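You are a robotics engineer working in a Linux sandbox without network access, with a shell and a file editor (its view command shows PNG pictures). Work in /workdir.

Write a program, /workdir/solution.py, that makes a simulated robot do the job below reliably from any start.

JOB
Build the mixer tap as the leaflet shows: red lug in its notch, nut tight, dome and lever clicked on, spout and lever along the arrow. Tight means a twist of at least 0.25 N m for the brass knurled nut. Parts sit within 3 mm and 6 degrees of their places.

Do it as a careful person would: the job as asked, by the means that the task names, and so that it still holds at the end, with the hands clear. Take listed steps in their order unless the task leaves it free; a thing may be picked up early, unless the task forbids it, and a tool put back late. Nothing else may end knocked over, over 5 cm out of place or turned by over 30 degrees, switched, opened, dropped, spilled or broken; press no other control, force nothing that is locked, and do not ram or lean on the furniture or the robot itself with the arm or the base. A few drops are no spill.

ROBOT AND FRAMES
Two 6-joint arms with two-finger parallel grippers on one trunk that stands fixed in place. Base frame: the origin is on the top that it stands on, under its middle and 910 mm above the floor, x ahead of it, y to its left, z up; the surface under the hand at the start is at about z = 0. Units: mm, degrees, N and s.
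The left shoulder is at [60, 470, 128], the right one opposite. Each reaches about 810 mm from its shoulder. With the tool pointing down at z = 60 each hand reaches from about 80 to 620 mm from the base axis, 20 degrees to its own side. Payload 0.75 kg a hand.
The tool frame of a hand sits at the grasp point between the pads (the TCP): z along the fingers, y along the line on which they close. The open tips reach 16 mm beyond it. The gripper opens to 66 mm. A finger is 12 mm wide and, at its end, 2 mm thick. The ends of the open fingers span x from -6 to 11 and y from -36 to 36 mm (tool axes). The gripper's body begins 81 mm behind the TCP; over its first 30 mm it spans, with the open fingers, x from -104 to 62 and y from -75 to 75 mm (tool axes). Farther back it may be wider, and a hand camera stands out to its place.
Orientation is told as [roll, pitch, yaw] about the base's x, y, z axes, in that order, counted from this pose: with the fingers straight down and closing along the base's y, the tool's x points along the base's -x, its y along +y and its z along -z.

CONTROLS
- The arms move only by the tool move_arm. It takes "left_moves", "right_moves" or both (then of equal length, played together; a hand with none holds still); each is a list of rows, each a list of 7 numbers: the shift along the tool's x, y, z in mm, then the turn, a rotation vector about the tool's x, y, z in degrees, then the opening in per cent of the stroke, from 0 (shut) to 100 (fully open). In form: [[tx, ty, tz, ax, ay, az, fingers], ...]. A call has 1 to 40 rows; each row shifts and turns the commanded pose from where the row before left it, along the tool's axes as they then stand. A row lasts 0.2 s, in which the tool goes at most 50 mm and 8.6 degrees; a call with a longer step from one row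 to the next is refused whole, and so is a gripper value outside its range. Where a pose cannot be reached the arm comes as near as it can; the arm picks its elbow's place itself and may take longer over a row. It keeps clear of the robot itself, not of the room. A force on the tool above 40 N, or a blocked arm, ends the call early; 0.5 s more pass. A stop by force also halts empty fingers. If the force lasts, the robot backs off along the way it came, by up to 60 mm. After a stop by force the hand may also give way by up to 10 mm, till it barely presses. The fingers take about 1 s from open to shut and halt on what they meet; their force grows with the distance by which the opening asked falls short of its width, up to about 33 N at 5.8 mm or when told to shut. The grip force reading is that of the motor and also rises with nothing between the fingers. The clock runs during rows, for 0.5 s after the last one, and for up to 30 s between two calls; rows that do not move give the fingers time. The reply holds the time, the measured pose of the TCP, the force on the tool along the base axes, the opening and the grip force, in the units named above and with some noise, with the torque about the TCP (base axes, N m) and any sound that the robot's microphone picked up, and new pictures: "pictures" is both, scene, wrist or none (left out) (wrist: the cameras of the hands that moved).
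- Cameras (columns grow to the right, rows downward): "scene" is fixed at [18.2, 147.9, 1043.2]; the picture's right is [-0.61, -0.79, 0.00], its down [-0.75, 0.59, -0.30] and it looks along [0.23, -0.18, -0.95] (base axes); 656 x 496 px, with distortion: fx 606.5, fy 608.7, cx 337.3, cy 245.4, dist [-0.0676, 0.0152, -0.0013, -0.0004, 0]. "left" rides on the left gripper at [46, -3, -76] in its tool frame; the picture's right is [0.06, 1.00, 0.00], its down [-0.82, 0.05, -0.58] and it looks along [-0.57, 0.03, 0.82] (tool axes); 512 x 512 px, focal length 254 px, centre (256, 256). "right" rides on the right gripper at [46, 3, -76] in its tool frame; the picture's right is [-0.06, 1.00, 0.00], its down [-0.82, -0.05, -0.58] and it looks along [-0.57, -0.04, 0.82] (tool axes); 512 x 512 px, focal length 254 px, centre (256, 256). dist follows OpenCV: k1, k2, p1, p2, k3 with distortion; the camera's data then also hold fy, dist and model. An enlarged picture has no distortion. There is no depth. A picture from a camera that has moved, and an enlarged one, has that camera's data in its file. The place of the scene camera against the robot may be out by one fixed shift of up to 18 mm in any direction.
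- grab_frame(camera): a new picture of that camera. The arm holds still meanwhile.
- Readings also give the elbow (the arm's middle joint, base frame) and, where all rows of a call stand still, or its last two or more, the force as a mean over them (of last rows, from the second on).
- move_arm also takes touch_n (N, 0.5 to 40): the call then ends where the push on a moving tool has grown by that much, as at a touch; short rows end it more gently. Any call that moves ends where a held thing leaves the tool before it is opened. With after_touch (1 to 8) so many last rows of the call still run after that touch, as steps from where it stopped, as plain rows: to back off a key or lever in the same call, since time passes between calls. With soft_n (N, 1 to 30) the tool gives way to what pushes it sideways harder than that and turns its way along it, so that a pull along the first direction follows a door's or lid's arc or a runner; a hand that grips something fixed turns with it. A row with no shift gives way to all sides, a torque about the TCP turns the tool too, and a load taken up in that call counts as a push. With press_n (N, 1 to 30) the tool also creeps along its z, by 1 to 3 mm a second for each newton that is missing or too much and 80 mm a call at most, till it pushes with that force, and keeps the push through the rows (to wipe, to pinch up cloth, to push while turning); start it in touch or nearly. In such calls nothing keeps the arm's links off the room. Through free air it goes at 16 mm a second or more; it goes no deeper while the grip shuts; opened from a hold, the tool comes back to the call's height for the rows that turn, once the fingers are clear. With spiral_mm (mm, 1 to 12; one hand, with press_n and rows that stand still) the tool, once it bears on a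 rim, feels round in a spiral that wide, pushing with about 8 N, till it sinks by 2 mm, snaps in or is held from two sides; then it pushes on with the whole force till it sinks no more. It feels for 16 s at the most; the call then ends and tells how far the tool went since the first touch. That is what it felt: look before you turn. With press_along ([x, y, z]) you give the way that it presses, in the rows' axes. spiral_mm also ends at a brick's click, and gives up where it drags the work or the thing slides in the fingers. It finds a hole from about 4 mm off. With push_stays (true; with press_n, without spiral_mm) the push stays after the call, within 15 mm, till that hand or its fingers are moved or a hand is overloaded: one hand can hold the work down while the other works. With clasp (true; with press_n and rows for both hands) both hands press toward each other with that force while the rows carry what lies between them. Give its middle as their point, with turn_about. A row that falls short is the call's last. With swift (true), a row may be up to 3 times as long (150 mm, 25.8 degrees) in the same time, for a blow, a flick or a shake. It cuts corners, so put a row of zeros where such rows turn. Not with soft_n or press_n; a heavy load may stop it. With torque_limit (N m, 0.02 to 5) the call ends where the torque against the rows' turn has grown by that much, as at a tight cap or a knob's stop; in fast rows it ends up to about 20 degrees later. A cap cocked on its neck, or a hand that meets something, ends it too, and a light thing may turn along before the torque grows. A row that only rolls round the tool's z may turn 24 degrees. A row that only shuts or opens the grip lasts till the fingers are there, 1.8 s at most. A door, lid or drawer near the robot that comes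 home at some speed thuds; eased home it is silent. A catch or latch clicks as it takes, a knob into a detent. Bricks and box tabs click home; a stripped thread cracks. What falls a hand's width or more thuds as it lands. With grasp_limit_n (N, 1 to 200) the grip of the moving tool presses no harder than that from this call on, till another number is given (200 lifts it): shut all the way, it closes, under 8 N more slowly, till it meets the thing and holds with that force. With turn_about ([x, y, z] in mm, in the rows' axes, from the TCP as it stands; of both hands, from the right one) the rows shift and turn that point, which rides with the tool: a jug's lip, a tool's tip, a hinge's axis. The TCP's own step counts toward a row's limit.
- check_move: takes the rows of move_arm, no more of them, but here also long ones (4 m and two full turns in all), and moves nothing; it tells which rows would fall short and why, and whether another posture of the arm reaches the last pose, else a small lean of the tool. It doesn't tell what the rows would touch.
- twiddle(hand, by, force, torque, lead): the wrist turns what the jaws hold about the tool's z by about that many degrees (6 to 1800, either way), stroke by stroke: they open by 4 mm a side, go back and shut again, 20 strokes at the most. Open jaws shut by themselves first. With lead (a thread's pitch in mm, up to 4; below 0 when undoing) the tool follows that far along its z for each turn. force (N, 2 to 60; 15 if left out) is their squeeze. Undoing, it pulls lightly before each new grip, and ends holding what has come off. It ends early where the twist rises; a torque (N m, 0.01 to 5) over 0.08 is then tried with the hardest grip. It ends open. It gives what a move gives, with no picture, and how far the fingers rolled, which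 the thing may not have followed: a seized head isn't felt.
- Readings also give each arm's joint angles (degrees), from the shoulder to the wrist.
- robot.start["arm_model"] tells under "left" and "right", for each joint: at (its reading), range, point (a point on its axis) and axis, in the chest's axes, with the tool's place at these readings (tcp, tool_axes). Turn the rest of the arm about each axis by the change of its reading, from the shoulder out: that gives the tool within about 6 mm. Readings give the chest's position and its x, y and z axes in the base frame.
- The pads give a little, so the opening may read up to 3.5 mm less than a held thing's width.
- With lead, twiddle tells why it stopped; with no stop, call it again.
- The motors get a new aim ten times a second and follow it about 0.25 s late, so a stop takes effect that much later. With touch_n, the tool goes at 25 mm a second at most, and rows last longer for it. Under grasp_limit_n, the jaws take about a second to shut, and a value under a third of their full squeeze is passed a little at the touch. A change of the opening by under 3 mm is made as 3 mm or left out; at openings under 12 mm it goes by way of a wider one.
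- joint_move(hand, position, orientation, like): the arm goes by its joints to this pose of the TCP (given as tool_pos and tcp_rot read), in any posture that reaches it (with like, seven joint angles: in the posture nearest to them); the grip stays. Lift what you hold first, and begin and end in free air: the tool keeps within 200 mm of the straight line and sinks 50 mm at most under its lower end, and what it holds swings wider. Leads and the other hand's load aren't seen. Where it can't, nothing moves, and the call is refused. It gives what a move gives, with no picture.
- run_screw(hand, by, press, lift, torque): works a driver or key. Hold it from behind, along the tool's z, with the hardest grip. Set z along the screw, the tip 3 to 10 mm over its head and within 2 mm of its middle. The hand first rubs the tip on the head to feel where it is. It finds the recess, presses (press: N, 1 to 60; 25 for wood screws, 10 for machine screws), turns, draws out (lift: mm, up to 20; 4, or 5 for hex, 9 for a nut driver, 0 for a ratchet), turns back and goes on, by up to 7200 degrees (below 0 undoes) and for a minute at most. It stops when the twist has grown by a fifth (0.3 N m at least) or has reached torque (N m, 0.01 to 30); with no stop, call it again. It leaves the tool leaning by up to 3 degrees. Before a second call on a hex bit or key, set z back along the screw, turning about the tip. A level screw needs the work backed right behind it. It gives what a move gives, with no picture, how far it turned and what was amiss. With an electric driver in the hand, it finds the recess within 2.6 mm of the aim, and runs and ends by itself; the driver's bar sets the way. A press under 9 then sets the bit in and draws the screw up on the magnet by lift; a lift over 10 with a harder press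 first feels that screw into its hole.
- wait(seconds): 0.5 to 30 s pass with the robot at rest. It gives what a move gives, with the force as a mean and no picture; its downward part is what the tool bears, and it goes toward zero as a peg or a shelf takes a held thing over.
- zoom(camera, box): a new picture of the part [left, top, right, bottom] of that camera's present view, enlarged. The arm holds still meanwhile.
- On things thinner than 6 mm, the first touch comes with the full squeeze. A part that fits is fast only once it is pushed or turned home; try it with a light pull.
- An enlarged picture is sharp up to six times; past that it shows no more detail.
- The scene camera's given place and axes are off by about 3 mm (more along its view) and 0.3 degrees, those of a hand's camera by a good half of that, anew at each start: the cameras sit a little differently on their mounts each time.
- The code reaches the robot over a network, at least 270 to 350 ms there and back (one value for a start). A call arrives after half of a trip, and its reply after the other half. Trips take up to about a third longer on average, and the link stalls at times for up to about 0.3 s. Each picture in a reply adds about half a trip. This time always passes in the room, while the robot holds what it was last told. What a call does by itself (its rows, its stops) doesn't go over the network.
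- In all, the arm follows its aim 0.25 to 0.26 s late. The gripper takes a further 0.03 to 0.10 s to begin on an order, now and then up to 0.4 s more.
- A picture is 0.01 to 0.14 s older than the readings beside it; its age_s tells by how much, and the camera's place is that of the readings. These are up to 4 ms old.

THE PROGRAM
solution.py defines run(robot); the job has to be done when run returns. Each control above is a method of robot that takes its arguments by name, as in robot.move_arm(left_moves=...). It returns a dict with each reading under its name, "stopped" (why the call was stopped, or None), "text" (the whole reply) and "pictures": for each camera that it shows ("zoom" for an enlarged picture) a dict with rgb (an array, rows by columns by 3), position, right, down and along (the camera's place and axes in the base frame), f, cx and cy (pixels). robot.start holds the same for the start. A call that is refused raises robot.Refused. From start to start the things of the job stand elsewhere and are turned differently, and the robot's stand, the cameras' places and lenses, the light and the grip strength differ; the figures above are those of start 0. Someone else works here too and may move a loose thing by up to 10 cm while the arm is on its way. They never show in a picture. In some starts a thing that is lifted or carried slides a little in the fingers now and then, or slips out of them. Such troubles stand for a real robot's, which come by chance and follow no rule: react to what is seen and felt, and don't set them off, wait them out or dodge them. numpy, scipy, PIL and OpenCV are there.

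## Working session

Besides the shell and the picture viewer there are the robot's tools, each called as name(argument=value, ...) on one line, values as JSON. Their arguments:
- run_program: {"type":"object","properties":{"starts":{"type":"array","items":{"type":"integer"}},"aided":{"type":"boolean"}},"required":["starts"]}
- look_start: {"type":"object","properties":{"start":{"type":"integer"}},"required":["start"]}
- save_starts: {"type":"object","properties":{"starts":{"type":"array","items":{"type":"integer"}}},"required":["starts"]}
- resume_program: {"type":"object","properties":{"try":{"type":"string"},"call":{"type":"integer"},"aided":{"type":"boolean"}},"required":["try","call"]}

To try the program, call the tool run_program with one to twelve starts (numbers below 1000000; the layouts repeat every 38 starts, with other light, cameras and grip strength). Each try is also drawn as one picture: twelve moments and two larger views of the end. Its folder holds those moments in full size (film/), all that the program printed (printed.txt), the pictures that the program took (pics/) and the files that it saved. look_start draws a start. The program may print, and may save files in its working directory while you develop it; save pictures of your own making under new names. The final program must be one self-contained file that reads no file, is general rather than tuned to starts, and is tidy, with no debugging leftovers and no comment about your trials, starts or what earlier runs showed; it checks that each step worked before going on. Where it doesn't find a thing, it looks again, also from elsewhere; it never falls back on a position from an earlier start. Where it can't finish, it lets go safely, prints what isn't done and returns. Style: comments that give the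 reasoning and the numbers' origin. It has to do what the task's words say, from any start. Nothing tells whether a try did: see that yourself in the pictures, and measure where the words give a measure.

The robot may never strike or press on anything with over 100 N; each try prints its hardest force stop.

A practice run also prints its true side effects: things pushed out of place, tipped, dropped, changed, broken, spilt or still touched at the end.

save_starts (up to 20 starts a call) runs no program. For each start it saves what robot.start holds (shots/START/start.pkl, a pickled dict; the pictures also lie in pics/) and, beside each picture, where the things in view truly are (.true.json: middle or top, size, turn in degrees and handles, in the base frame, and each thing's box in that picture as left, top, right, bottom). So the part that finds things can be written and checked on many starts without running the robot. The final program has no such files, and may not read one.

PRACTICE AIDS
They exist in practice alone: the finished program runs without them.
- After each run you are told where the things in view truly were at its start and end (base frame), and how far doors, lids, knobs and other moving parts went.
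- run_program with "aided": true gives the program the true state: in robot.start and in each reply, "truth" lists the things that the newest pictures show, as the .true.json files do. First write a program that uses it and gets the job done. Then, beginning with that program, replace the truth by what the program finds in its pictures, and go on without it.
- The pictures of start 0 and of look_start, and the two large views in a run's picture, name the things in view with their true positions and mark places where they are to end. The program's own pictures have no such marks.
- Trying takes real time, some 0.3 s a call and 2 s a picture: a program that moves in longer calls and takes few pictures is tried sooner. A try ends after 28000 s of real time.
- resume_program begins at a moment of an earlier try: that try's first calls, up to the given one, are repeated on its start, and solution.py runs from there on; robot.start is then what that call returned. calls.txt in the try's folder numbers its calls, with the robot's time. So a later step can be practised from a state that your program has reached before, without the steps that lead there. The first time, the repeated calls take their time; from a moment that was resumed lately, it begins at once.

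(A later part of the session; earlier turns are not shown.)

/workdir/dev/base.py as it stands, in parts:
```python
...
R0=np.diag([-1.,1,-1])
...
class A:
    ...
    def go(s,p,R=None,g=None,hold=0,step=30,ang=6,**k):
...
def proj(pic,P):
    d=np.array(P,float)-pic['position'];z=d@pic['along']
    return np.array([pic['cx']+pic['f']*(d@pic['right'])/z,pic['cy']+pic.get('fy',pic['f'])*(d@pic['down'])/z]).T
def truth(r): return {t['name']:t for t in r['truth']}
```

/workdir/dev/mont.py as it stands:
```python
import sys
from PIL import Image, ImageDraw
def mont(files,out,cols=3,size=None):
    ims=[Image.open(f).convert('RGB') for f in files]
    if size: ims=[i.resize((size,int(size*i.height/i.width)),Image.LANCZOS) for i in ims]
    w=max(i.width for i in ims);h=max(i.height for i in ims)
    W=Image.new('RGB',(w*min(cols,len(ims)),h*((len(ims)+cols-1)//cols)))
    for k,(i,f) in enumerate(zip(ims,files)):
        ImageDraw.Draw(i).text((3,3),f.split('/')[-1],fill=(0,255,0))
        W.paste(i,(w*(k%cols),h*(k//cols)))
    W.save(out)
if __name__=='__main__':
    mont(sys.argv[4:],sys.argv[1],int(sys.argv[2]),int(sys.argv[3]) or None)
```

run_program(starts=[0])

```text
start 0: the program ran to its end; ended at 122 s after 103 calls; force stops 0; side effects: none; picture: runs/005_start0/film.png
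truly, at the start (base frame, mm): tap body block middle [226.0, -31.0, 84.0], turned -19.0 degrees; tap cartridge middle [195.0, 138.0, 42.0], turned -85.0 degrees; swivel spout middle [295.0, -255.0, 34.0], turned 154.0 degrees; brass knurled nut middle [258.0, 241.0, 23.0], turned 177.0 degrees; chrome dome cover middle [295.0, 152.0, 36.0], turned 71.0 degrees; tap lever middle [344.0, 345.0, 28.0], turned 91.0 degrees; tap parts board middle [289.0, -15.0, 40.0], turned -91.0 degrees; tap leaflet middle [612.0, -30.0, 133.0], turned -98.0 degrees
truly, at the end (base frame, mm): tap body block middle [226.0, -31.0, 84.0], turned -19.0 degrees; tap cartridge middle [195.0, 138.0, 42.0], turned -85.0 degrees; swivel spout middle [295.0, -255.0, 34.0], turned 154.0 degrees; brass knurled nut middle [258.0, 241.0, 23.0], turned 177.0 degrees; chrome dome cover middle [295.0, 152.0, 36.0], turned 71.0 degrees; tap lever middle [344.0, 345.0, 28.0], turned 91.0 degrees; tap parts board middle [289.0, -15.0, 40.0], turned -91.0 degrees; tap leaflet middle [612.0, -30.0, 133.0], turned -98.0 degrees
 -3.7, 0.0, 90.8, 0.4, 93.1, 44.7] None
 left t 107.8 cmd [300. 200. 250.] [ 0.  0. -0.] err [-2.8  2.3  0.3] [-0.5  0.  -0.2] F [-3.0, 3.0, -3.0] T [-0.11, -0.09, -0.03] gap 66.1 0.1 q [48.3, -0.4, 0.0, 86.3, 0.3, 93.8, 48.0] None
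 left t 108.9 cmd [300. 200. 250.] [ 0.  0. -0.] err [-2.5  1.8  0.7] [-0.5  0.  -0.2] F [-1.9, 2.5, -2.7] T [-0.13, -0.08, 0.02] gap 66.1 0.0 q [48.3, -0.3, 0.0, 86.1, 0.4, 93.8, 48.1] None
wait left t 111.7 cmd [300. 200. 250.] [ 0.  0. -0.] err [-2.4  1.5  1. ] [-0.6 -0.1 -0.2] F [-1.2, 1.6, -1.7] T [-0.07, -0.06, -0.04] gap 66.1 0.1 q [48.3, -0.3, 0.0, 86.0, 0.4, 93.8, 48.1] None
 left t 112.8 cmd [300. 200. 280.] [ 0.  0. -0.] err [-2.   1.7  0.6] [-0.6 -0.1 -0.2] F [-2.0, 3.5, -2.9] T [-0.05, -0.04, 0.01] gap 66.1 0.0 q [48.3, 0.4, 0.0, 79.5, 0.4, 99.7, 48.1] None
 left t 113.9 cmd [300. 200. 280.] [ 0.  0. -0.] err [-2.1  1.4  1.2] [-0.6 -0.1 -0.2] F [-2.8, 2.0, -3.5] T [-0.08, -0.06, 0.02] gap 66.1 0.0 q [48.3, 0.5, 0.0, 79.3, 0.4, 99.8, 48.1] None
wait left t 116.8 cmd [300. 200. 280.] [ 0.  0. -0.] err [-1.9  1.2  1.6] [-0.6 -0.1 -0.2] F [-2.2, 3.5, -2.3] T [-0.06, -0.04, 0.01] gap 66.1 0.1 q [48.3, 0.5, 0.0, 79.2, 0.4, 99.8, 48.1] None
 left t 117.9 cmd [300. 200. 250.] [ 0.  0. -0.] err [ 0.1 -1.1  0. ] [-0.4  0.1 -0.2] F [2.2, -2.6, 2.1] T [0.09, 0.08, -0.01] gap 66.1 0.0 q [48.3, 0.5, 0.0, 85.2, 0.4, 94.1, 48.1] None
 left t 118.9 cmd [300. 200. 250.] [ 0.  0. -0.] err [ 0.1 -1.  -1.5] [-0.3  0.1 -0.2] F [2.1, -0.9, 1.5] T [0.07, 0.03, -0.01] gap 66.1 0.1 q [48.3, 0.5, 0.0, 85.5, 0.4, 93.9, 48.1] None
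wait left t 121.7 cmd [300. 200. 250.] [ 0.  0. -0.] err [ 0.  -0.7 -1.8] [-0.3  0.2 -0.2] F [2.1, -1.8, 1.2] T [0.08, 0.03, 0.0] gap 66.1 0.1 q [48.3, 0.5, 0.0, 85.6, 0.4, 93.8, 48.1] None
time_s: 121.7
left_tool_pos: [300.0, 199.3, 248.2]
left_tcp_rot: [-0.3, 0.2, -0.2]
left_force: [2.1, -1.8, 1.2]
left_mean force: [1.83, -2.28, 1.65]
left_wrist_torque: [0.08, 0.03, 0.0]
left_finger_gap: 66.1
left_grip_force: 0.1
left_joint angles: [48.3, 0.5, 0.0, 85.6, 0.4, 93.8, 48.1]
left_elbow: [101.0, 423.9, 428.0]
right_tool_pos: [315.1, -158.1, 254.2]
right_tcp_rot: [-0.7, 0.6, 0.3]
right_force: [-0.5, -0.2, 0.0]
right_mean force: [-0.06, 0.02, -0.02]
right_wrist_torque: [0.0, 0.05, 0.01]
right_finger_gap: 66.1
right_grip_force: 0.0
right_joint angles: [50.7, 9.6, 0.0, 72.7, 0.1, 98.6, 50.4]
right_elbow: [129.0, -386.1, 413.9]
chest position: [0.1, -0.1, 127.9]
chest axes: [[1.0, 0.0, 0.0], [0.0, 1.0, 0.0], [0.0, 0.0, 1.0]]
```

```bash
cd /workdir && d=$(ls -d runs/* | tail -1); sed -e 's/ T .*//' -e 's/  */ /g' $d/printed.txt | cut -c7-140 | head -105
```

```text
t 0.9 cmd [347.3 62.5 251.9] [ 0.9 0.6 -0.3] err [-1.2 0.8 2.6] [-0.1 0. 0. ] F [-4.3, 6.7, -4.4]
t 2.0 cmd [347.3 62.5 251.9] [ 0.9 0.6 -0.3] err [-1.1 0.8 2.7] [-0.1 0. 0. ] F [-3.3, 5.5, -2.7]
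t 3.0 cmd [347.3 62.5 251.9] [ 0.9 0.6 -0.3] err [-1.1 0.7 2.7] [-0.1 0. 0. ] F [-4.2, 5.1, -3.5]
t 4.9 cmd [300. 200. 250.] [0. 0. 0.] err [-1.6 -1. -1.5] [ 0.2 0.3 -0. ] F [2.5, -2.8, 2.2]
t 6.0 cmd [300. 200. 250.] [0. 0. 0.] err [-1.9 -0.6 -2.3] [ 0.3 0.4 -0. ] F [4.0, -3.3, 1.6]
t 7.1 cmd [300. 200. 250.] [0. 0. 0.] err [-2. -0.5 -2.3] [ 0.3 0.4 -0. ] F [2.0, -3.1, 1.8]
t 8.2 cmd [300. 200. 250.] [0. 0. 0.] err [-2.1 -0.5 -2.3] [ 0.3 0.4 -0. ] F [2.8, -2.4, 1.2]
t 9.2 cmd [300.7 200. 250. ] [0. 0. 0.] err [-1.8 0.4 -2.3] [ 0.3 0.4 -0.1] F [0.6, -1.0, -0.2]
t 10.3 cmd [301.4 200. 250. ] [0. 0. 0.] err [-1.8 1.4 -2.4] [ 0.2 0.3 -0.1] F [0.7, -0.9, 0.0]
t 11.4 cmd [302.1 200. 250. ] [0. 0. 0.] err [-2.2 1.5 -2.2] [ 0.2 0.3 -0.1] F [-1.3, -0.1, -1.0]
t 12.4 cmd [302.8 200. 250. ] [0. 0. 0.] err [-2.6 1.3 -1.7] [ 0.2 0.3 -0.1] F [-1.7, 0.9, -1.8]
t 13.4 cmd [303.5 200. 250. ] [0. 0. 0.] err [-3. 1.5 -1.5] [ 0.1 0.3 -0.1] F [-0.6, 2.4, -1.8]
t 14.5 cmd [304.2 200. 250. ] [0. 0. 0.] err [-3.2 1.9 -1.4] [ 0.1 0.2 -0.1] F [-2.0, 2.0, -1.2]
t 15.6 cmd [304.9 200. 250. ] [0. 0. 0.] err [-3.6 2. -1.1] [ 0.1 0.2 -0.1] F [-1.4, 0.7, -1.4]
t 16.6 cmd [305.6 200. 250. ] [0. 0. 0.] err [-3.3 1.9 0.4] [-0.1 0. -0.1] F [-1.3, 2.5, -1.8]
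t 17.7 cmd [304.9 200. 250. ] [0. 0. 0.] err [-2.2 2. 0.5] [-0.1 0. -0.1] F [-0.7, 1.4, -2.4]
t 18.8 cmd [304.2 200. 250. ] [0. 0. 0.] err [-1.5 2. 0.6] [-0.2 0. -0.1] F [-1.2, 0.8, 0.1]
t 19.8 cmd [303.5 200. 250. ] [0. 0. 0.] err [-0.7 1.9 0.7] [-0.2 0. -0.1] F [-0.8, -0.4, -1.6]
t 20.9 cmd [302.8 200. 250. ] [0. 0. 0.] err [0. 1.9 0.8] [-0.2 0. -0.1] F [-1.6, 1.7, -1.0]
t 21.9 cmd [302.1 200. 250. ] [0. 0. 0.] err [0.7 1.8 0.8] [-0.2 0. -0.1] F [-0.3, -0.1, -0.7]
t 23.0 cmd [301.4 200. 250. ] [0. 0. 0.] err [0.3 1. 0.5] [-0.2 0. -0.1] F [0.9, -1.7, 0.2]
t 24.0 cmd [300.7 200. 250. ] [0. 0. 0.] err [0.9 1. 0.5] [-0.2 0. 0. ] F [0.5, -1.5, 0.6]
t 25.1 cmd [300. 200. 250.] [0. 0. 0.] err [ 0.4 0.4 -0.3] [-0.1 0.1 -0.1] F [2.6, -2.5, 1.6]
t 26.2 cmd [300. 200.7 250. ] [0. 0. 0.] err [ 0.4 -0.3 -0.3] [-0.1 0.1 -0.1] F [1.4, -1.2, 0.9]
t 27.3 cmd [300. 201.4 250. ] [0. 0. 0.] err [-0.4 -0.4 -1.7] [ 0.1 0.3 -0.1] F [3.0, -2.2, 2.1]
t 28.4 cmd [300. 202.1 250. ] [0. 0. 0.] err [-0.4 -1. -1.7] [ 0.1 0.3 -0.1] F [2.0, -3.0, 2.0]
t 29.5 cmd [300. 202.8 250. ] [0. 0. 0.] err [ 0.2 -1.1 -2. ] [ 0.1 0.3 -0.1] F [3.4, -3.4, 1.9]
t 30.5 cmd [300. 203.5 250. ] [0. 0. 0.] err [ 0.1 -1.4 -2. ] [ 0.2 0.3 -0.1] F [3.8, -3.0, 3.0]
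t 31.6 cmd [300. 204.2 250. ] [0. 0. 0.] err [-0.1 -1.6 -1.5] [ 0.1 0.3 -0.1] F [4.4, -2.8, 2.1]
t 32.6 cmd [300. 204.9 250. ] [0. 0. 0.] err [ 0.1 -1.8 -1.6] [ 0.1 0.3 -0.1] F [2.7, -2.8, 1.6]
t 33.7 cmd [300. 205.6 250. ] [0. 0. 0.] err [-0.5 -0.9 -2.2] [ 0.2 0.4 -0.1] F [2.8, -3.0, 1.2]
t 34.8 cmd [300. 204.9 250. ] [0. 0. 0.] err [-0.5 -0.2 -2.2] [ 0.2 0.4 -0.1] F [2.2, -3.7, 2.5]
t 35.9 cmd [300. 204.2 250. ] [0. 0. 0.] err [-0.6 0.6 -2.2] [ 0.2 0.4 -0.1] F [1.4, -1.1, 1.1]
t 36.9 cmd [300. 203.5 250. ] [0. 0. 0.] err [-0.7 1.3 -2.1] [ 0.2 0.4 -0.1] F [-0.1, -0.3, -1.1]
t 38.0 cmd [300. 202.8 250. ] [0. 0. 0.] err [-0.7 2. -2. ] [ 0.2 0.4 -0.1] F [0.5, -0.2, -1.0]
t 39.1 cmd [300. 202.1 250. ] [0. 0. 0.] err [-0.7 2.6 -1.8] [ 0.1 0.3 -0.1] F [-1.0, 0.3, -1.7]
t 40.2 cmd [300. 201.4 250. ] [0. 0. 0.] err [-0.6 3.2 -1.7] [ 0.1 0.3 -0.1] F [0.0, 0.4, -0.5]
t 41.3 cmd [300. 200.7 250. ] [0. 0. 0.] err [-1.3 3.2 -1.7] [ 0.1 0.3 -0.1] F [-0.8, 1.2, -1.3]
t 42.3 cmd [300. 200. 250.] [0. 0. 0.] err [-1.4 3.3 -1.3] [ 0. 0.2 -0.1] F [-1.0, 2.5, -1.7]
t 43.4 cmd [300. 200. 250.7] [0. 0. 0.] err [-1.1 2.8 -0.9] [-0.1 0.1 -0.1] F [-1.3, 3.0, -3.5]
t 44.4 cmd [300. 200. 251.4] [0. 0. 0.] err [-1.2 3. -1.4] [ 0. 0.2 -0.1] F [0.1, 2.4, -2.4]
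t 45.5 cmd [300. 200. 252.1] [0. 0. 0.] err [-1.2 2.8 -1. ] [-0.1 0.2 -0.1] F [-2.4, 1.6, -1.5]
t 46.5 cmd [300. 200. 252.8] [0. 0. 0.] err [-1. 2.8 -0.4] [-0.2 0.1 -0.1] F [-1.8, 2.6, -2.9]
t 47.6 cmd [300. 200. 253.5] [0. 0. 0.] err [-1. 2.7 -0.9] [-0.2 0. -0.1] F [-2.4, 2.9, -2.5]
t 48.7 cmd [300. 200. 254.2] [0. 0. 0.] err [-1.4 2.7 -0.9] [-0.1 0.1 -0.1] F [-2.0, 2.5, -2.3]
t 49.7 cmd [300. 200. 254.9] [0. 0. 0.] err [-1.5 2.8 -1.1] [-0.1 0.2 -0.1] F [-2.4, 2.5, -2.1]
t 50.8 cmd [300. 200. 255.6] [0. 0. 0.] err [-0.9 2.8 -0.7] [-0.2 0.1 -0.1] F [-2.6, 2.1, -2.7]
t 51.8 cmd [300. 200. 254.9] [0. 0. 0.] err [-0.8 2.7 0.3] [-0.2 0.1 -0.1] F [-1.0, 1.4, -1.2]
t 52.9 cmd [300. 200. 254.2] [0. 0. 0.] err [-0.8 2.7 1. ] [-0.2 0. -0.1] F [0.3, 1.6, 0.3]
t 54.0 cmd [300. 200. 253.5] [0. 0. 0.] err [-0.8 2.6 1.7] [-0.2 0. -0.1] F [-0.6, 0.4, 0.6]
t 55.0 cmd [300. 200. 252.8] [0. 0. 0.] err [-0.6 2.3 2.3] [-0.3 0. -0.1] F [-0.1, 0.2, 1.2]
t 56.1 cmd [300. 200. 252.1] [0. 0. 0.] err [-1. 2.3 3. ] [-0.3 0. -0.1] F [0.1, -0.2, 0.6]
t 57.2 cmd [300. 200. 251.4] [0. 0. 0.] err [-0.5 1.8 3.6] [-0.4 -0.2 -0.1] F [0.7, -0.6, 1.5]
t 58.2 cmd [300. 200. 250.7] [0. 0. 0.] err [-0.3 1.4 3. ] [-0.4 -0.2 -0.1] F [1.1, -1.7, 2.1]
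t 59.2 cmd [300. 200. 250.] [0. 0. 0.] err [-0.3 1.4 3.5] [-0.4 -0.2 -0.1] F [0.5, -1.0, 2.5]
t 60.3 cmd [300. 200. 250.] [0.5 0. 0. ] err [-0.4 1.4 3.3] [-0.9 -0.1 -0.1] F [0.2, -0.6, 0.7]
t 61.4 cmd [300. 200. 250.] [1. 0. 0.] err [-0.2 1.7 3.2] [-1.1 -0.4 -0.1] F [0.3, -0.1, 0.1]
t 62.5 cmd [300. 200. 250.] [1.5 0. 0. ] err [-0.5 2.9 1.5] [-0.8 -0.2 -0.1] F [-1.5, 2.4, -1.5]
t 63.5 cmd [300. 200. 250.] [2. 0. 0.] err [-1.5 3.3 0.9] [-0.7 -0.1 -0.1] F [-2.7, 2.3, -2.1]
t 64.6 cmd [300. 200. 250.] [2.5 0. 0. ] err [-1.2 3.6 0.9] [-0.5 -0.1 -0.1] F [-2.2, 2.8, -1.8]
t 65.6 cmd [300. 200. 250.] [2. 0. 0.] err [-1.5 3.1 1. ] [-0.1 0.1 -0.1] F [-1.2, 1.9, -1.8]
t 66.8 cmd [300. 200. 250.] [1.5 0. 0. ] err [-0.8 1.4 0.8] [-0.1 -0.2 -0.1] F [0.5, 0.2, 1.6]
t 68.0 cmd [300. 200. 250.] [1. 0. 0.] err [-0.1 -0.1 -0.9] [ 0.1 -0.3 -0.2] F [1.4, -2.2, 1.5]
t 69.1 cmd [300. 200. 250.] [0.5 0. 0. ] err [ 0.5 -0.3 -2. ] [ 0. 0.1 -0.1] F [2.4, -3.3, 1.4]
t 70.1 cmd [300. 200. 250.] [0. 0. 0.] err [ 0.4 -0.2 -2.1] [ 0.5 0.1 -0.1] F [1.8, -3.5, 1.2]
t 71.2 cmd [300. 200. 250.] [ 0. 0.5 -0. ] err [ 1. -0.3 -2.3] [-0. -0.1 -0.1] F [2.3, -3.4, 2.8]
t 72.3 cmd [300. 200. 250.] [ 0. 1. -0.] err [ 0. 0.6 -2.2] [-0. -0.2 -0.1] F [0.5, -1.5, -1.1]
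t 73.3 cmd [300. 200. 250.] [ 0. 1.5 -0. ] err [-0.7 0.4 -2.1] [-0.2 -0.4 -0.2] F [1.1, 0.5, -0.2]
t 74.4 cmd [300. 200. 250.] [ 0. 2. -0.] err [-2.2 1.8 -1.8] [ 0.1 -0.3 -0.2] F [-2.2, 2.0, -2.4]
t 75.6 cmd [300. 200. 250.] [ 0. 2.5 -0. ] err [-1.8 2.2 -0.7] [-0.4 -0.4 -0.18] F [-2.9, 2.0, -1.8]
t 76.6 cmd [300. 200. 250.] [ 0. 2. -0.] err [-1.9 2.4 -0.5] [-0.3 0.2 -0.19] F [-1.8, 2.1, -2.2]
t 77.8 cmd [300. 200. 250.] [ 0. 1.5 -0. ] err [-1.5 2.4 -0.3] [-0.3 0.6 -0.19] F [1.1, -0.2, 0.1]
t 78.8 cmd [300. 200. 250.] [ 0. 1. -0.] err [ 0.5 1.4 -0.5] [-0.2 0.1 -0.2] F [2.8, -2.2, 2.4]
t 79.9 cmd [300. 200. 250.] [ 0. 0.5 -0. ] err [ 1. 1.2 -0.8] [-0.3 0.4 -0.2] F [2.6, -2.0, 1.7]
t 80.9 cmd [300. 200. 250.] [0. 0. 0.] err [ 1. 0.1 -2.5] [ 0. 0.3 -0.2] F [3.4, -3.0, 2.4]
t 82.0 cmd [300. 200. 250.] [0. 0. 0.5] err [ 0.7 0.1 -2.4] [-0. 0.2 -0.2] F [2.7, -2.1, 1.9]
t 83.0 cmd [300. 200. 250.] [0. 0. 1.] err [ 0.5 0.1 -2.4] [-0. 0.2 -0.4] F [3.1, -3.1, 1.7]
t 84.1 cmd [300. 200. 250.] [0. 0. 1.5] err [ 0.3 0.1 -2.3] [-0.01 0.2 0.2 ] F [1.9, -2.5, 1.1]
t 85.1 cmd [300. 200. 250.] [0. 0. 2.] err [ 0.3 0.2 -2.3] [-0.01 0.2 -0.3 ] F [3.3, -1.4, 1.3]
t 86.2 cmd [300. 200. 250.] [0. 0. 2.5] err [-0.1 -0.2 -2.4] [-0.01 0.2 -0.5 ] F [2.3, -1.9, -0.4]
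t 87.3 cmd [300. 200. 250.] [0. 0. 2.] err [-0.1 -0.1 -2.3] [-0.01 0.2 -0. ] F [1.9, -2.3, 0.8]
t 88.4 cmd [300. 200. 250.] [0. 0. 1.5] err [ 0. 0.1 -2.2] [-0.01 0.2 0.2 ] F [1.3, -2.2, 1.0]
t 89.5 cmd [300. 200. 250.] [0. 0. 1.] err [ 0.1 0.2 -2.1] [-0.11 0.3 0.1 ] F [1.1, -1.9, 0.4]
t 90.6 cmd [300. 200. 250.] [0. 0. 0.5] err [ 0. 0.7 -2. ] [-0.1 0.2 0.3] F [0.9, -1.4, -0.6]
t 91.8 cmd [300. 200. 250.] [ 0. 0. -0.] err [ 0. 0.8 -1.9] [-0. 0.1 0.5] F [2.5, -2.2, 0.4]
t 92.8 cmd [330. 200. 250.] [ 0. 0. -0.] err [-3.1 3.1 -1.1] [-0.4 -0.2 0.4] F [-2.8, 2.1, -3.1]
t 93.8 cmd [330. 200. 250.] [ 0. 0. -0.] err [-2.4 2.6 -0.8] [-0.4 -0.2 0.3] F [-2.7, 2.0, -2.9]
eft t 96.7 cmd [330. 200. 250.] [ 0. 0. -0.] err [-2.1 2.4 -0.4] [-0.4 -0.3 0.3] F [-2.1, 1.8, -0.9]
t 97.8 cmd [300. 200. 250.] [ 0. 0. -0.] err [ 0.5 0.8 -3.4] [-0. 0.2 0.1] F [2.4, -3.7, 1.7]
t 98.9 cmd [300. 200. 250.] [ 0. 0. -0.] err [ 0.1 0.7 -3.8] [ 0. 0.3 -0.1] F [3.8, -3.5, 1.8]
eft t 101.8 cmd [300. 200. 250.] [ 0. 0. -0.] err [-0.1 1. -3.8] [ 0. 0.3 -0.1] F [2.7, -3.0, 1.3]
t 102.8 cmd [300. 230. 250.] [ 0. 0. -0.] err [ 0.1 -1. -2.4] [-0.2 0.2 0. ] F [2.2, -2.0, 0.8]
t 103.9 cmd [300. 230. 250.] [ 0. 0. -0.] err [-0.1 -0.6 -3.2] [-0.1 0.3 -0.1] F [2.6, -3.4, 1.1]
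eft t 106.7 cmd [300. 230. 250.] [ 0. 0. -0.] err [-0.3 -0.3 -3.3] [-0.1 0.3 -0.1] F [2.3, -3.6, 2.2]
t 107.8 cmd [300. 200. 250.] [ 0. 0. -0.] err [-2.8 2.3 0.3] [-0.5 0. -0.2] F [-3.0, 3.0, -3.0]
t 108.9 cmd [300. 200. 250.] [ 0. 0. -0.] err [-2.5 1.8 0.7] [-0.5 0. -0.2] F [-1.9, 2.5, -2.7]
eft t 111.7 cmd [300. 200. 250.] [ 0. 0. -0.] err [-2.4 1.5 1. ] [-0.6 -0.1 -0.2] F [-1.2, 1.6, -1.7]
t 112.8 cmd [300. 200. 280.] [ 0. 0. -0.] err [-2. 1.7 0.6] [-0.6 -0.1 -0.2] F [-2.0, 3.5, -2.9]
t 113.9 cmd [300. 200. 280.] [ 0. 0. -0.] err [-2.1 1.4 1.2] [-0.6 -0.1 -0.2] F [-2.8, 2.0, -3.5]
eft t 116.8 cmd [300. 200. 280.] [ 0. 0. -0.] err [-1.9 1.2 1.6] [-0.6 -0.1 -0.2] F [-2.2, 3.5, -2.3]
t 117.9 cmd [300. 200. 250.] [ 0. 0. -0.] err [ 0.1 -1.1 0. ] [-0.4 0.1 -0.2] F [2.2, -2.6, 2.1]
t 118.9 cmd [300. 200. 250.] [ 0. 0. -0.] err [ 0.1 -1. -1.5] [-0.3 0.1 -0.2] F [2.1, -0.9, 1.5]
eft t 121.7 cmd [300. 200. 250.] [ 0. 0. -0.] err [ 0. -0.7 -1.8] [-0.3 0.2 -0.2] F [2.1, -1.8, 1.2]
: 121.7
ool_pos: [300.0, 199.3, 248.2]
```

```bash
cd /workdir && cat dev/base.py > solution.py; cat >> solution.py <<'E'
def run(robot):
    L=A(robot,'left');Rr=A(robot,'right')
    A.show=lambda s:None
    T=truth(robot.start)
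    L.go([380,520,330],R0); r=Rr.go([380,-520,330],R0,pictures='scene')
    T.update(truth(r))
    pic=r['pictures']['scene']
    out={}
    for n,t in T.items():
        if n in('tap leaflet','tap parts board'): continue
        c=np.array(t['centre'])
        size=110
        if n=='tap body block':
            a=np.radians(t['yaw']); c=c+[-60*np.cos(a),-60*np.sin(a),25]; size=140
        if n=='swivel spout': size=260
        if n=='tap lever': size=150
        u=proj(pic,c); w=pic['f']*size/np.linalg.norm(c-pic['position'])/2
        try:
            z=robot.zoom(camera='scene',box=[int(u[0]-w*1.32),int(u[1]-w),int(u[0]+w*1.32),int(u[1]+w)])
            out[n]=(z['pictures']['zoom'],t)
        except robot.Refused as e: print(n,e)
    pickle.dump(out,open('zooms.pkl','wb'))
E
```

```text
(no output)
```

run_program(starts=[5,12,3,19], aided=true)

```text
start 5: the program ran to its end; ended at 10 s after 8 calls; force stops 0; side effects: none; picture: runs/006_start5/film.png
truly, at the start (base frame, mm): tap body block middle [308.0, 5.0, 84.0], turned -151.0 degrees; tap cartridge middle [94.0, 307.0, 16.0], turned -93.0 degrees; swivel spout middle [272.0, -270.0, 30.0], turned 16.0 degrees; brass knurled nut middle [227.0, 360.0, 22.0], turned -127.0 degrees; chrome dome cover middle [299.0, 209.0, 36.0], turned -89.0 degrees; tap lever middle [350.0, 305.0, 28.0], turned 16.0 degrees; tap parts board middle [296.0, 14.0, 40.0], turned -89.0 degrees; tap leaflet middle [567.0, -132.0, 133.0], turned -91.0 degrees
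truly, at the end (base frame, mm): tap body block middle [308.0, 5.0, 84.0], turned -151.0 degrees; tap cartridge middle [94.0, 307.0, 16.0], turned -93.0 degrees; swivel spout middle [272.0, -270.0, 30.0], turned 16.0 degrees; brass knurled nut middle [227.0, 360.0, 22.0], turned -127.0 degrees; chrome dome cover middle [299.0, 209.0, 36.0], turned -89.0 degrees; tap lever middle [350.0, 305.0, 28.0], turned 16.0 degrees

start 12: the program ran to its end; ended at 11 s after 8 calls; force stops 0; side effects: none; picture: runs/006_start12/film.png
truly, at the start (base frame, mm): tap body block middle [201.0, 4.0, 84.0], turned -92.0 degrees; tap cartridge middle [58.0, 135.0, 16.0], turned -100.0 degrees; swivel spout middle [285.0, -242.0, 30.0], turned -13.0 degrees; brass knurled nut middle [279.0, 269.0, 23.0], turned 134.0 degrees; chrome dome cover middle [280.0, 171.0, 36.0], turned 179.0 degrees; tap lever middle [352.0, 294.0, 28.0], turned 87.0 degrees; tap parts board middle [241.0, 2.0, 40.0], turned -92.0 degrees; tap leaflet middle [555.0, 12.0, 133.0], turned -83.0 degrees
truly, at the end (base frame, mm): tap body block middle [201.0, 4.0, 84.0], turned -92.0 degrees; tap cartridge middle [58.0, 135.0, 16.0], turned -100.0 degrees; swivel spout middle [285.0, -242.0, 30.0], turned -13.0 degrees; brass knurled nut middle [279.0, 269.0, 23.0], turned 134.0 degrees; chrome dome cover middle [280.0, 171.0, 36.0], turned 179.0 degrees; tap lever middle [352.0, 294.0, 28.0], turned 87.0 degrees

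start 3: the program ran to its end; ended at 11 s after 8 calls; force stops 0; side effects: none; picture: runs/006_start3/film.png
truly, at the start (base frame, mm): tap body block middle [202.0, -11.0, 84.0], turned -16.0 degrees; tap cartridge middle [143.0, 239.0, 42.0], turned -71.0 degrees; swivel spout middle [255.0, -177.0, 67.0], turned -1.0 degrees; brass knurled nut middle [248.0, 340.0, 23.0], turned 142.0 degrees; chrome dome cover middle [159.0, 359.0, 36.0], turned -164.0 degrees; tap lever middle [340.0, 247.0, 28.0], turned -93.0 degrees; tap parts board middle [255.0, 23.0, 40.0], turned -91.0 degrees; tap leaflet middle [598.0, -81.0, 133.0], turned -89.0 degrees
truly, at the end (base frame, mm): tap body block middle [202.0, -11.0, 84.0], turned -16.0 degrees; tap cartridge middle [143.0, 239.0, 42.0], turned -71.0 degrees; swivel spout middle [255.0, -177.0, 67.0], turned -1.0 degrees; brass knurled nut middle [248.0, 340.0, 23.0], turned 142.0 degrees; chrome dome cover middle [159.0, 359.0, 36.0], turned -164.0 degrees; tap lever middle [340.0, 247.0, 28.0], turned -93.0 degrees

start 19: the program ran to its end; ended at 11 s after 8 calls; force stops 0; side effects: none; picture: runs/006_start19/film.png
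truly, at the start (base frame, mm): tap body block middle [209.0, 8.0, 84.0], turned 99.0 degrees; tap cartridge middle [167.0, 293.0, 42.0], turned -89.0 degrees; swivel spout middle [301.0, -172.0, 67.0], turned 1.0 degrees; brass knurled nut middle [206.0, 375.0, 21.0], turned 10.0 degrees; chrome dome cover middle [210.0, 206.0, 36.0], turned -9.0 degrees; tap lever middle [440.0, 337.0, 28.0], turned -32.0 degrees; tap parts board middle [293.0, 28.0, 40.0], turned -89.0 degrees; tap leaflet middle [592.0, -66.0, 133.0], turned -80.0 degrees
truly, at the end (base frame, mm): tap body block middle [209.0, 8.0, 84.0], turned 99.0 degrees; tap cartridge middle [167.0, 293.0, 42.0], turned -89.0 degrees; swivel spout middle [301.0, -172.0, 67.0], turned 1.0 degrees; brass knurled nut middle [206.0, 375.0, 21.0], turned 10.0 degrees; chrome dome cover middle [210.0, 206.0, 36.0], turned -9.0 degrees; tap lever middle [440.0, 337.0, 28.0], turned -32.0 degrees
```

```bash
cd /workdir && ls runs/006_start5 runs/006_start5/pics | head -40 | tr '\n' ' '; python3 dev/mont.py v/a.png 3 0 runs/006_start5/pics/*zoom.png;  python3 dev/mont.py v/b.png 3 0 runs/006_start12/pics/*zoom.png
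```

```text
runs/006_start5: calls.txt film film.png pics printed.txt solution.py zooms.pkl  runs/006_start5/pics: 000_left.json 000_left.png 000_right.json 000_right.png 000_scene.json 000_scene.png 002_scene.json 002_scene.png 003_zoom.json 003_zoom.png 004_zoom.json 004_zoom.png 005_zoom.json 005_zoom.png 006_zoom.json 006_zoom.png 007_zoom.json 007_zoom.png 008_zoom.json 008_zoom.png 
```

View /workdir/v/a.png

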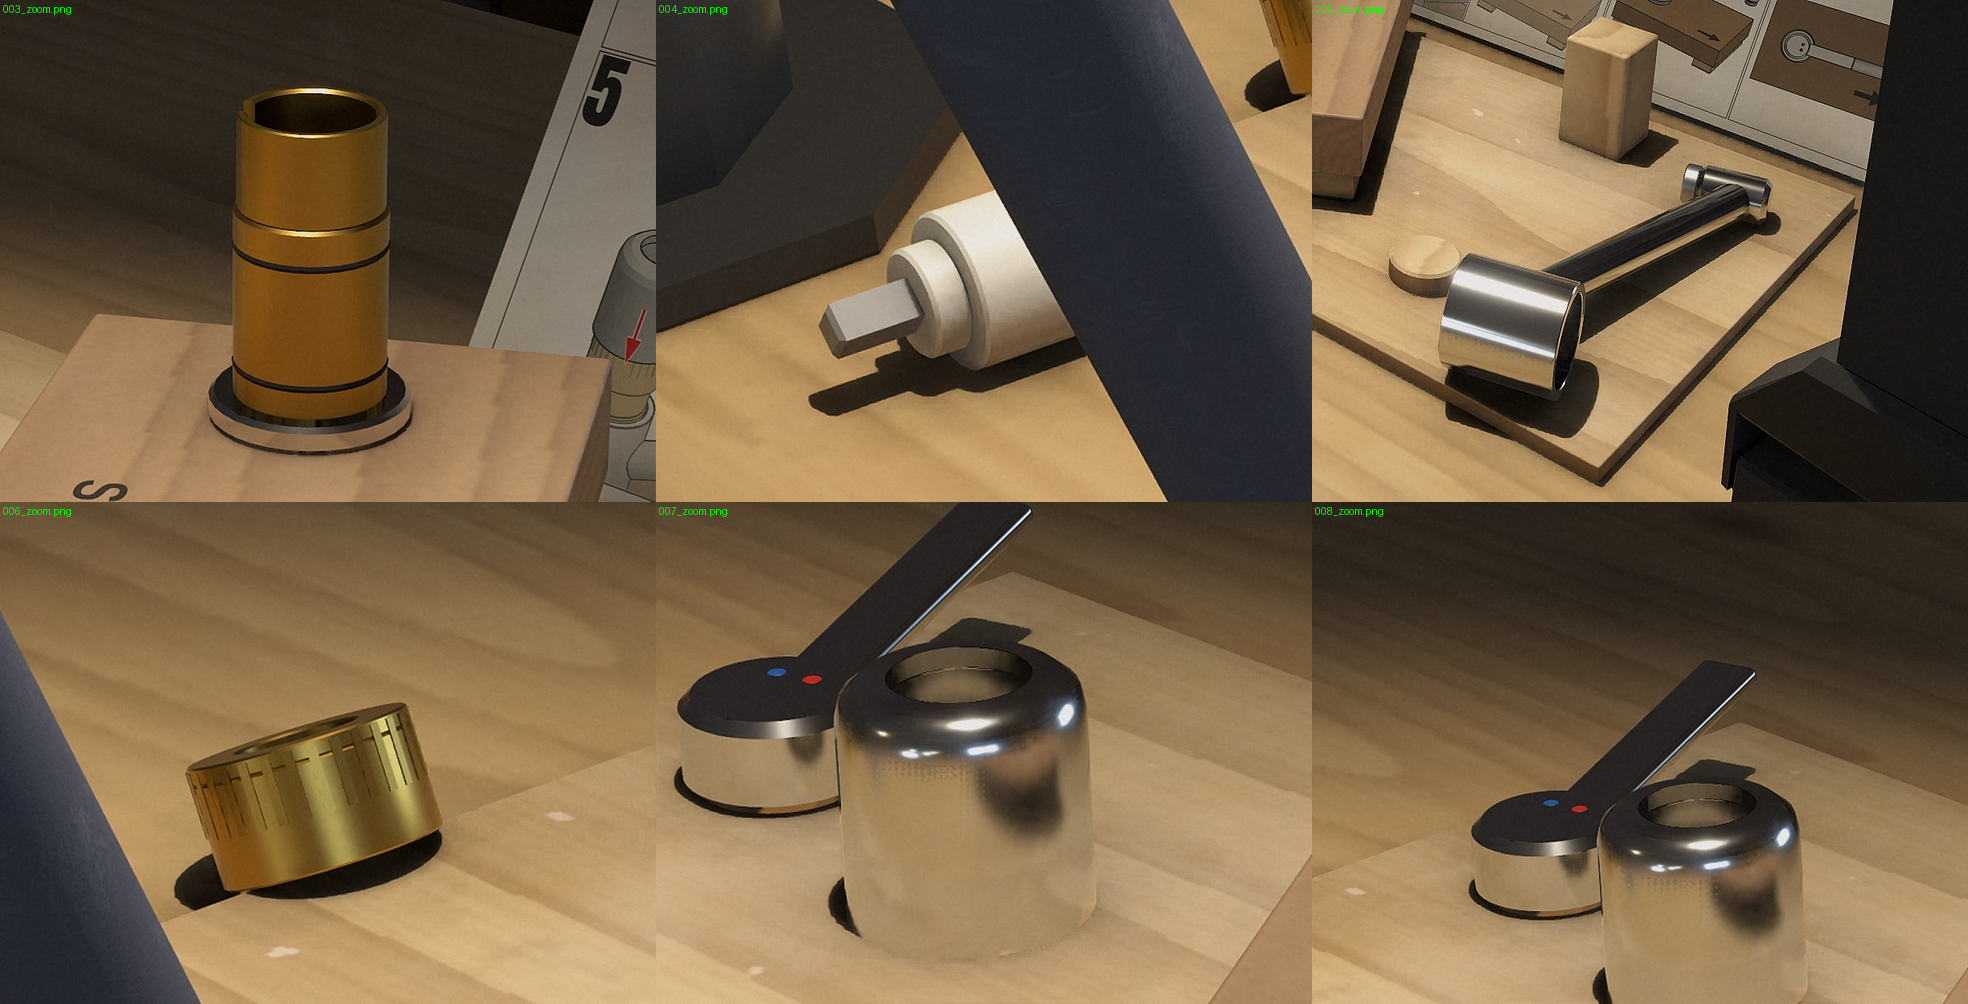

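View /workdir/v/b.png

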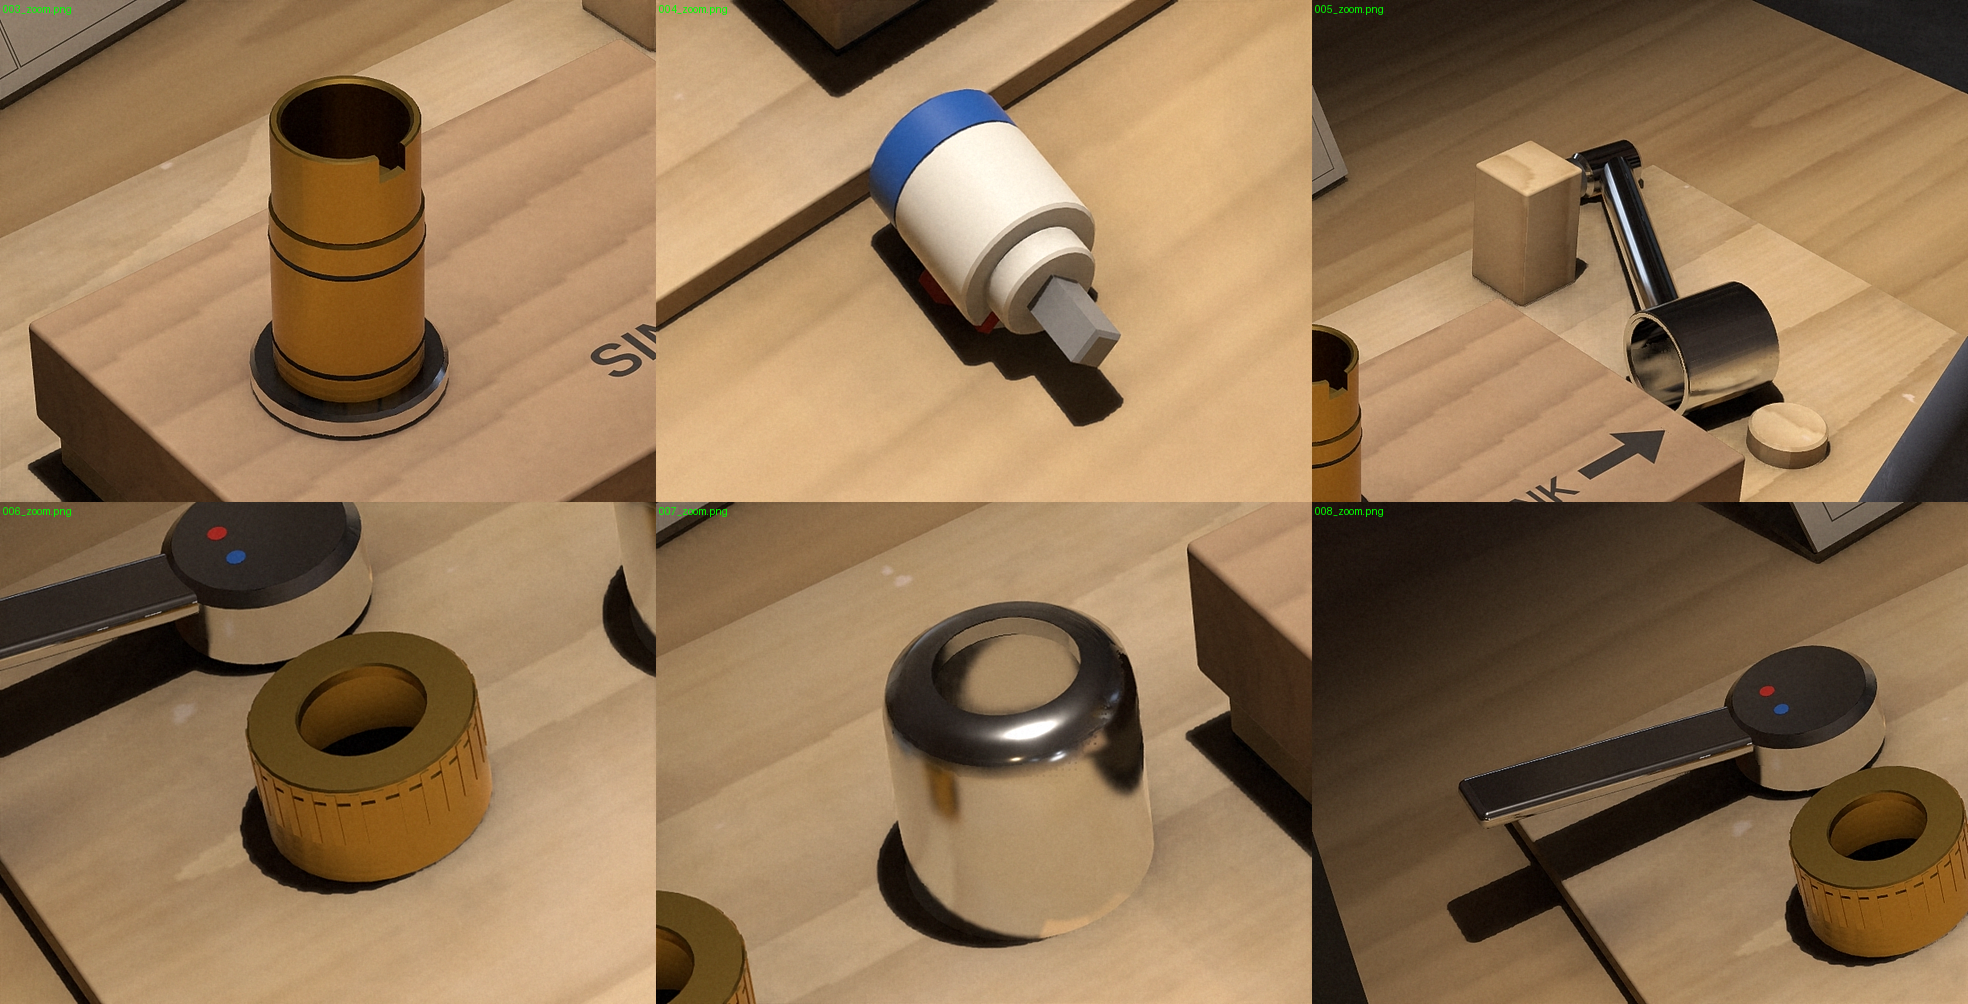

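```bash
cd /workdir && python3 dev/mont.py v/a.png 3 0 runs/006_start19/pics/00[458]_zoom.png runs/006_start3/pics/00[358]_zoom.png
```

```text
(no output)
```

View /workdir/v/a.png

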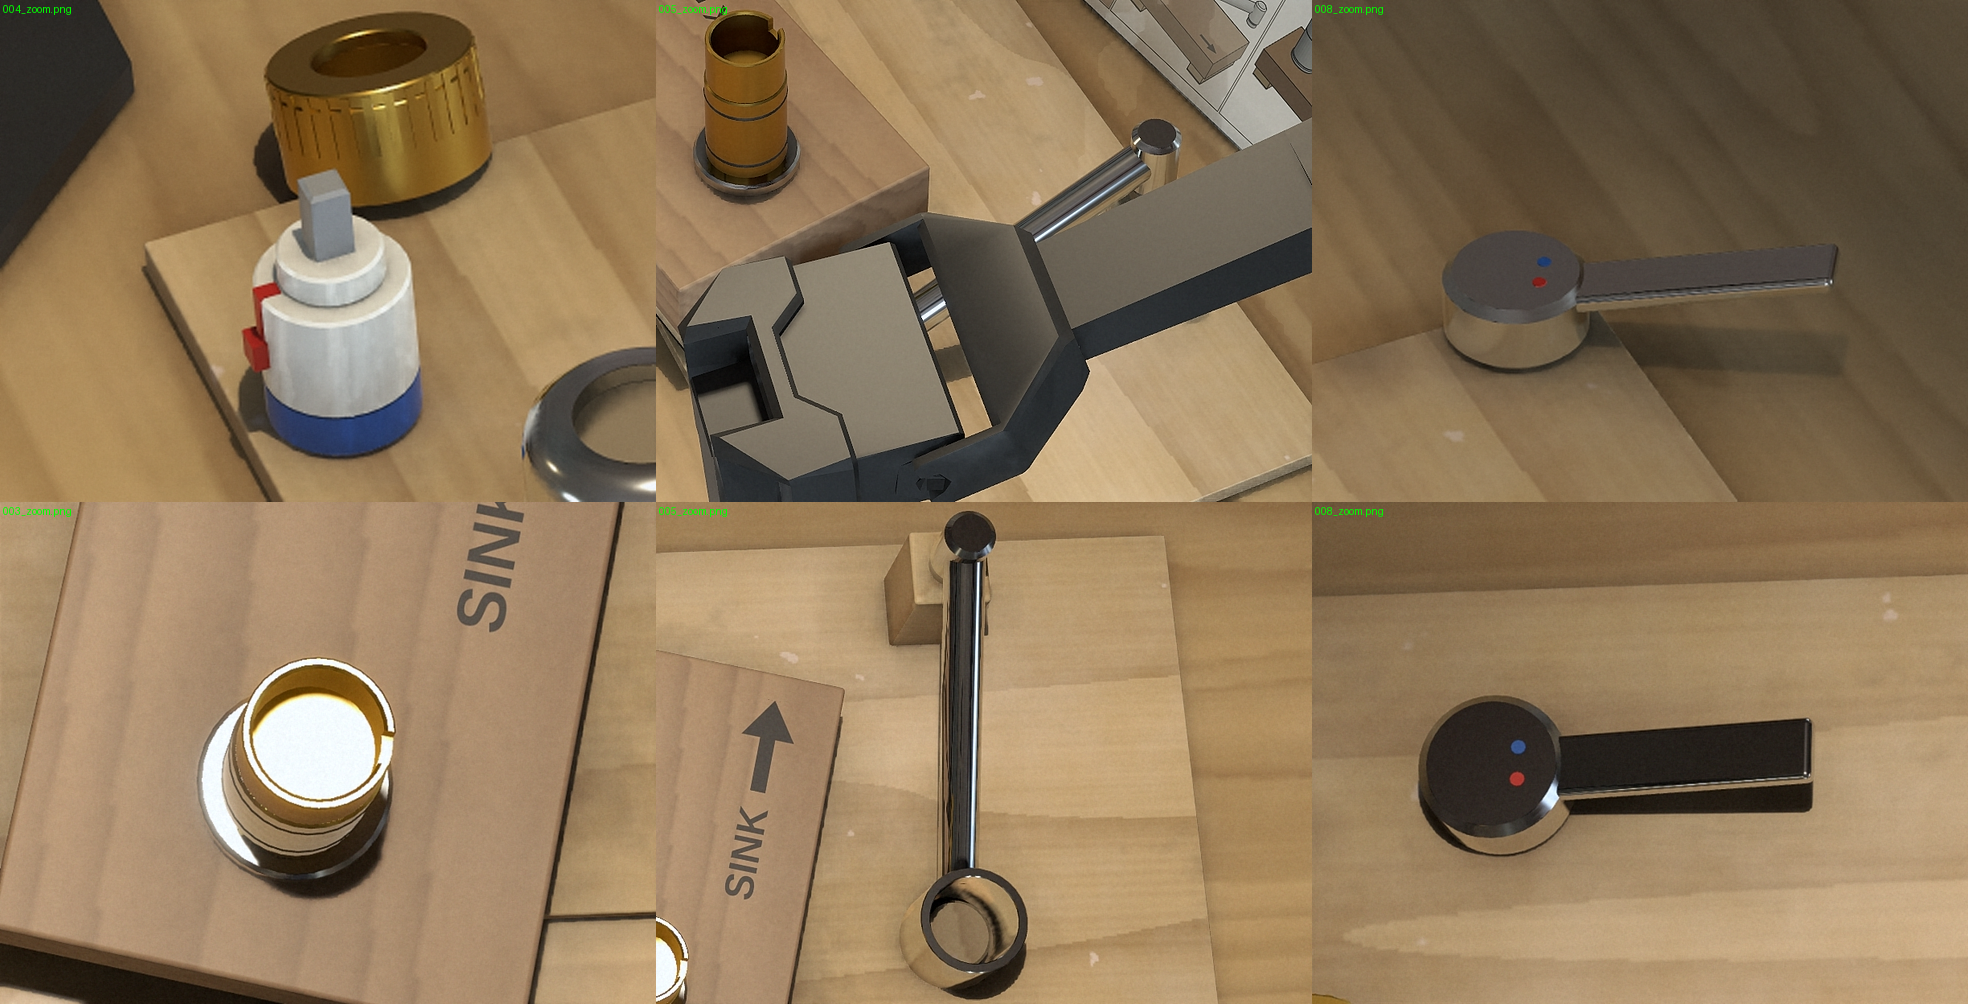

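```bash
cd /workdir && cat > dev/ortho.py <<'E'
import sys; sys.path.insert(0,'/workdir/dev')
from base import *
import cv2
from PIL import Image
def loadpic(f):
    p=json.load(open(f[:-4]+'.json'))
    for k in('position','right','down','along'): p[k]=np.array(p[k])
    p['rgb']=np.array(Image.open(f).convert('RGB')); return p
def ortho(pic,O,ex,ey,xr,yr,s=6,grid=10,gamma=0.75):
    xs=np.arange(xr[0],xr[1],1/s);ys=np.arange(yr[1],yr[0],-1/s)
    P=np.array(O)+xs[None,:,None]*np.array(ex)+ys[:,None,None]*np.array(ey)
    u=proj(pic,P.reshape(-1,3)).reshape(len(ys),len(xs),2).astype(np.float32)-0.5
    im=cv2.remap(pic['rgb'],u[...,0],u[...,1],cv2.INTER_CUBIC)
    im=(255*(im/255.)**gamma).astype(np.uint8)
    o=im.copy()
    for x in range(int(np.ceil(xr[0]/grid))*grid,xr[1],grid):
        X=int(round((x-xr[0])*s));cv2.line(o,(X,0),(X,len(ys)),(0,255,255),1);cv2.putText(im,str(x),(X+1,10),0,.33,(0,255,0));cv2.putText(o,str(x),(X+1,10),0,.33,(0,255,0))
    for y in range(int(np.ceil(yr[0]/grid))*grid,yr[1],grid):
        Y=int(round((yr[1]-y)*s));cv2.line(o,(0,Y),(len(xs),Y),(0,255,255),1);cv2.putText(im,str(y),(1,Y-1),0,.33,(0,255,0));cv2.putText(o,str(y),(1,Y-1),0,.33,(0,255,0))
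    return cv2.addWeighted(im,.7,o,.3,0)
def hcat(ims):
    H=max(i.shape[0] for i in ims)
    return np.hstack([np.pad(i,((0,H-i.shape[0]),(0,4),(0,0))) for i in ims])
def side(pic,O,xr,yr,s=6):
    d=np.array(O)-pic['position'];ex=np.cross(d,[0,0,1]);ex/=np.linalg.norm(ex)
    return ortho(pic,O,ex,[0,0,1],xr,yr,s)
E
python3 - <<'E'
import sys; sys.path.insert(0,'/workdir/dev')
from ortho import *
Z={s:pickle.load(open(f'/workdir/runs/006_start{s}/zooms.pkl','rb')) for s in (5,12,3,19)}
ims=[]
p,t=Z[5]['tap body block'];a=np.radians(t['yaw']);c=np.array(t['centre']);c=c+[-60*np.cos(a),-60*np.sin(a),-84]
ims.append(side(p,c,(-45,45),(35,175),6))
p,t=Z[19]['tap cartridge'];c=np.array(t['centre']);c[2]=9
ims.append(side(p,c,(-40,40),(-25,85),7))
p,t=Z[5]['chrome dome cover'];c=np.array(t['centre']);c[2]=9
ims.append(side(p,c,(-40,45),(-25,85),7))
Image.fromarray(hcat(ims)).save('/workdir/v/a.png')
p=loadpic('/workdir/runs/004_start0/pics/011_zoom.png')
a=np.radians(154)
Image.fromarray(ortho(p,[295,-255,30],[np.cos(a),np.sin(a),0],[np.sin(a),-np.cos(a),0],(-135,135),(-80,80),5)).save('/workdir/v/b.png')
E
```

```text
(no output)
```

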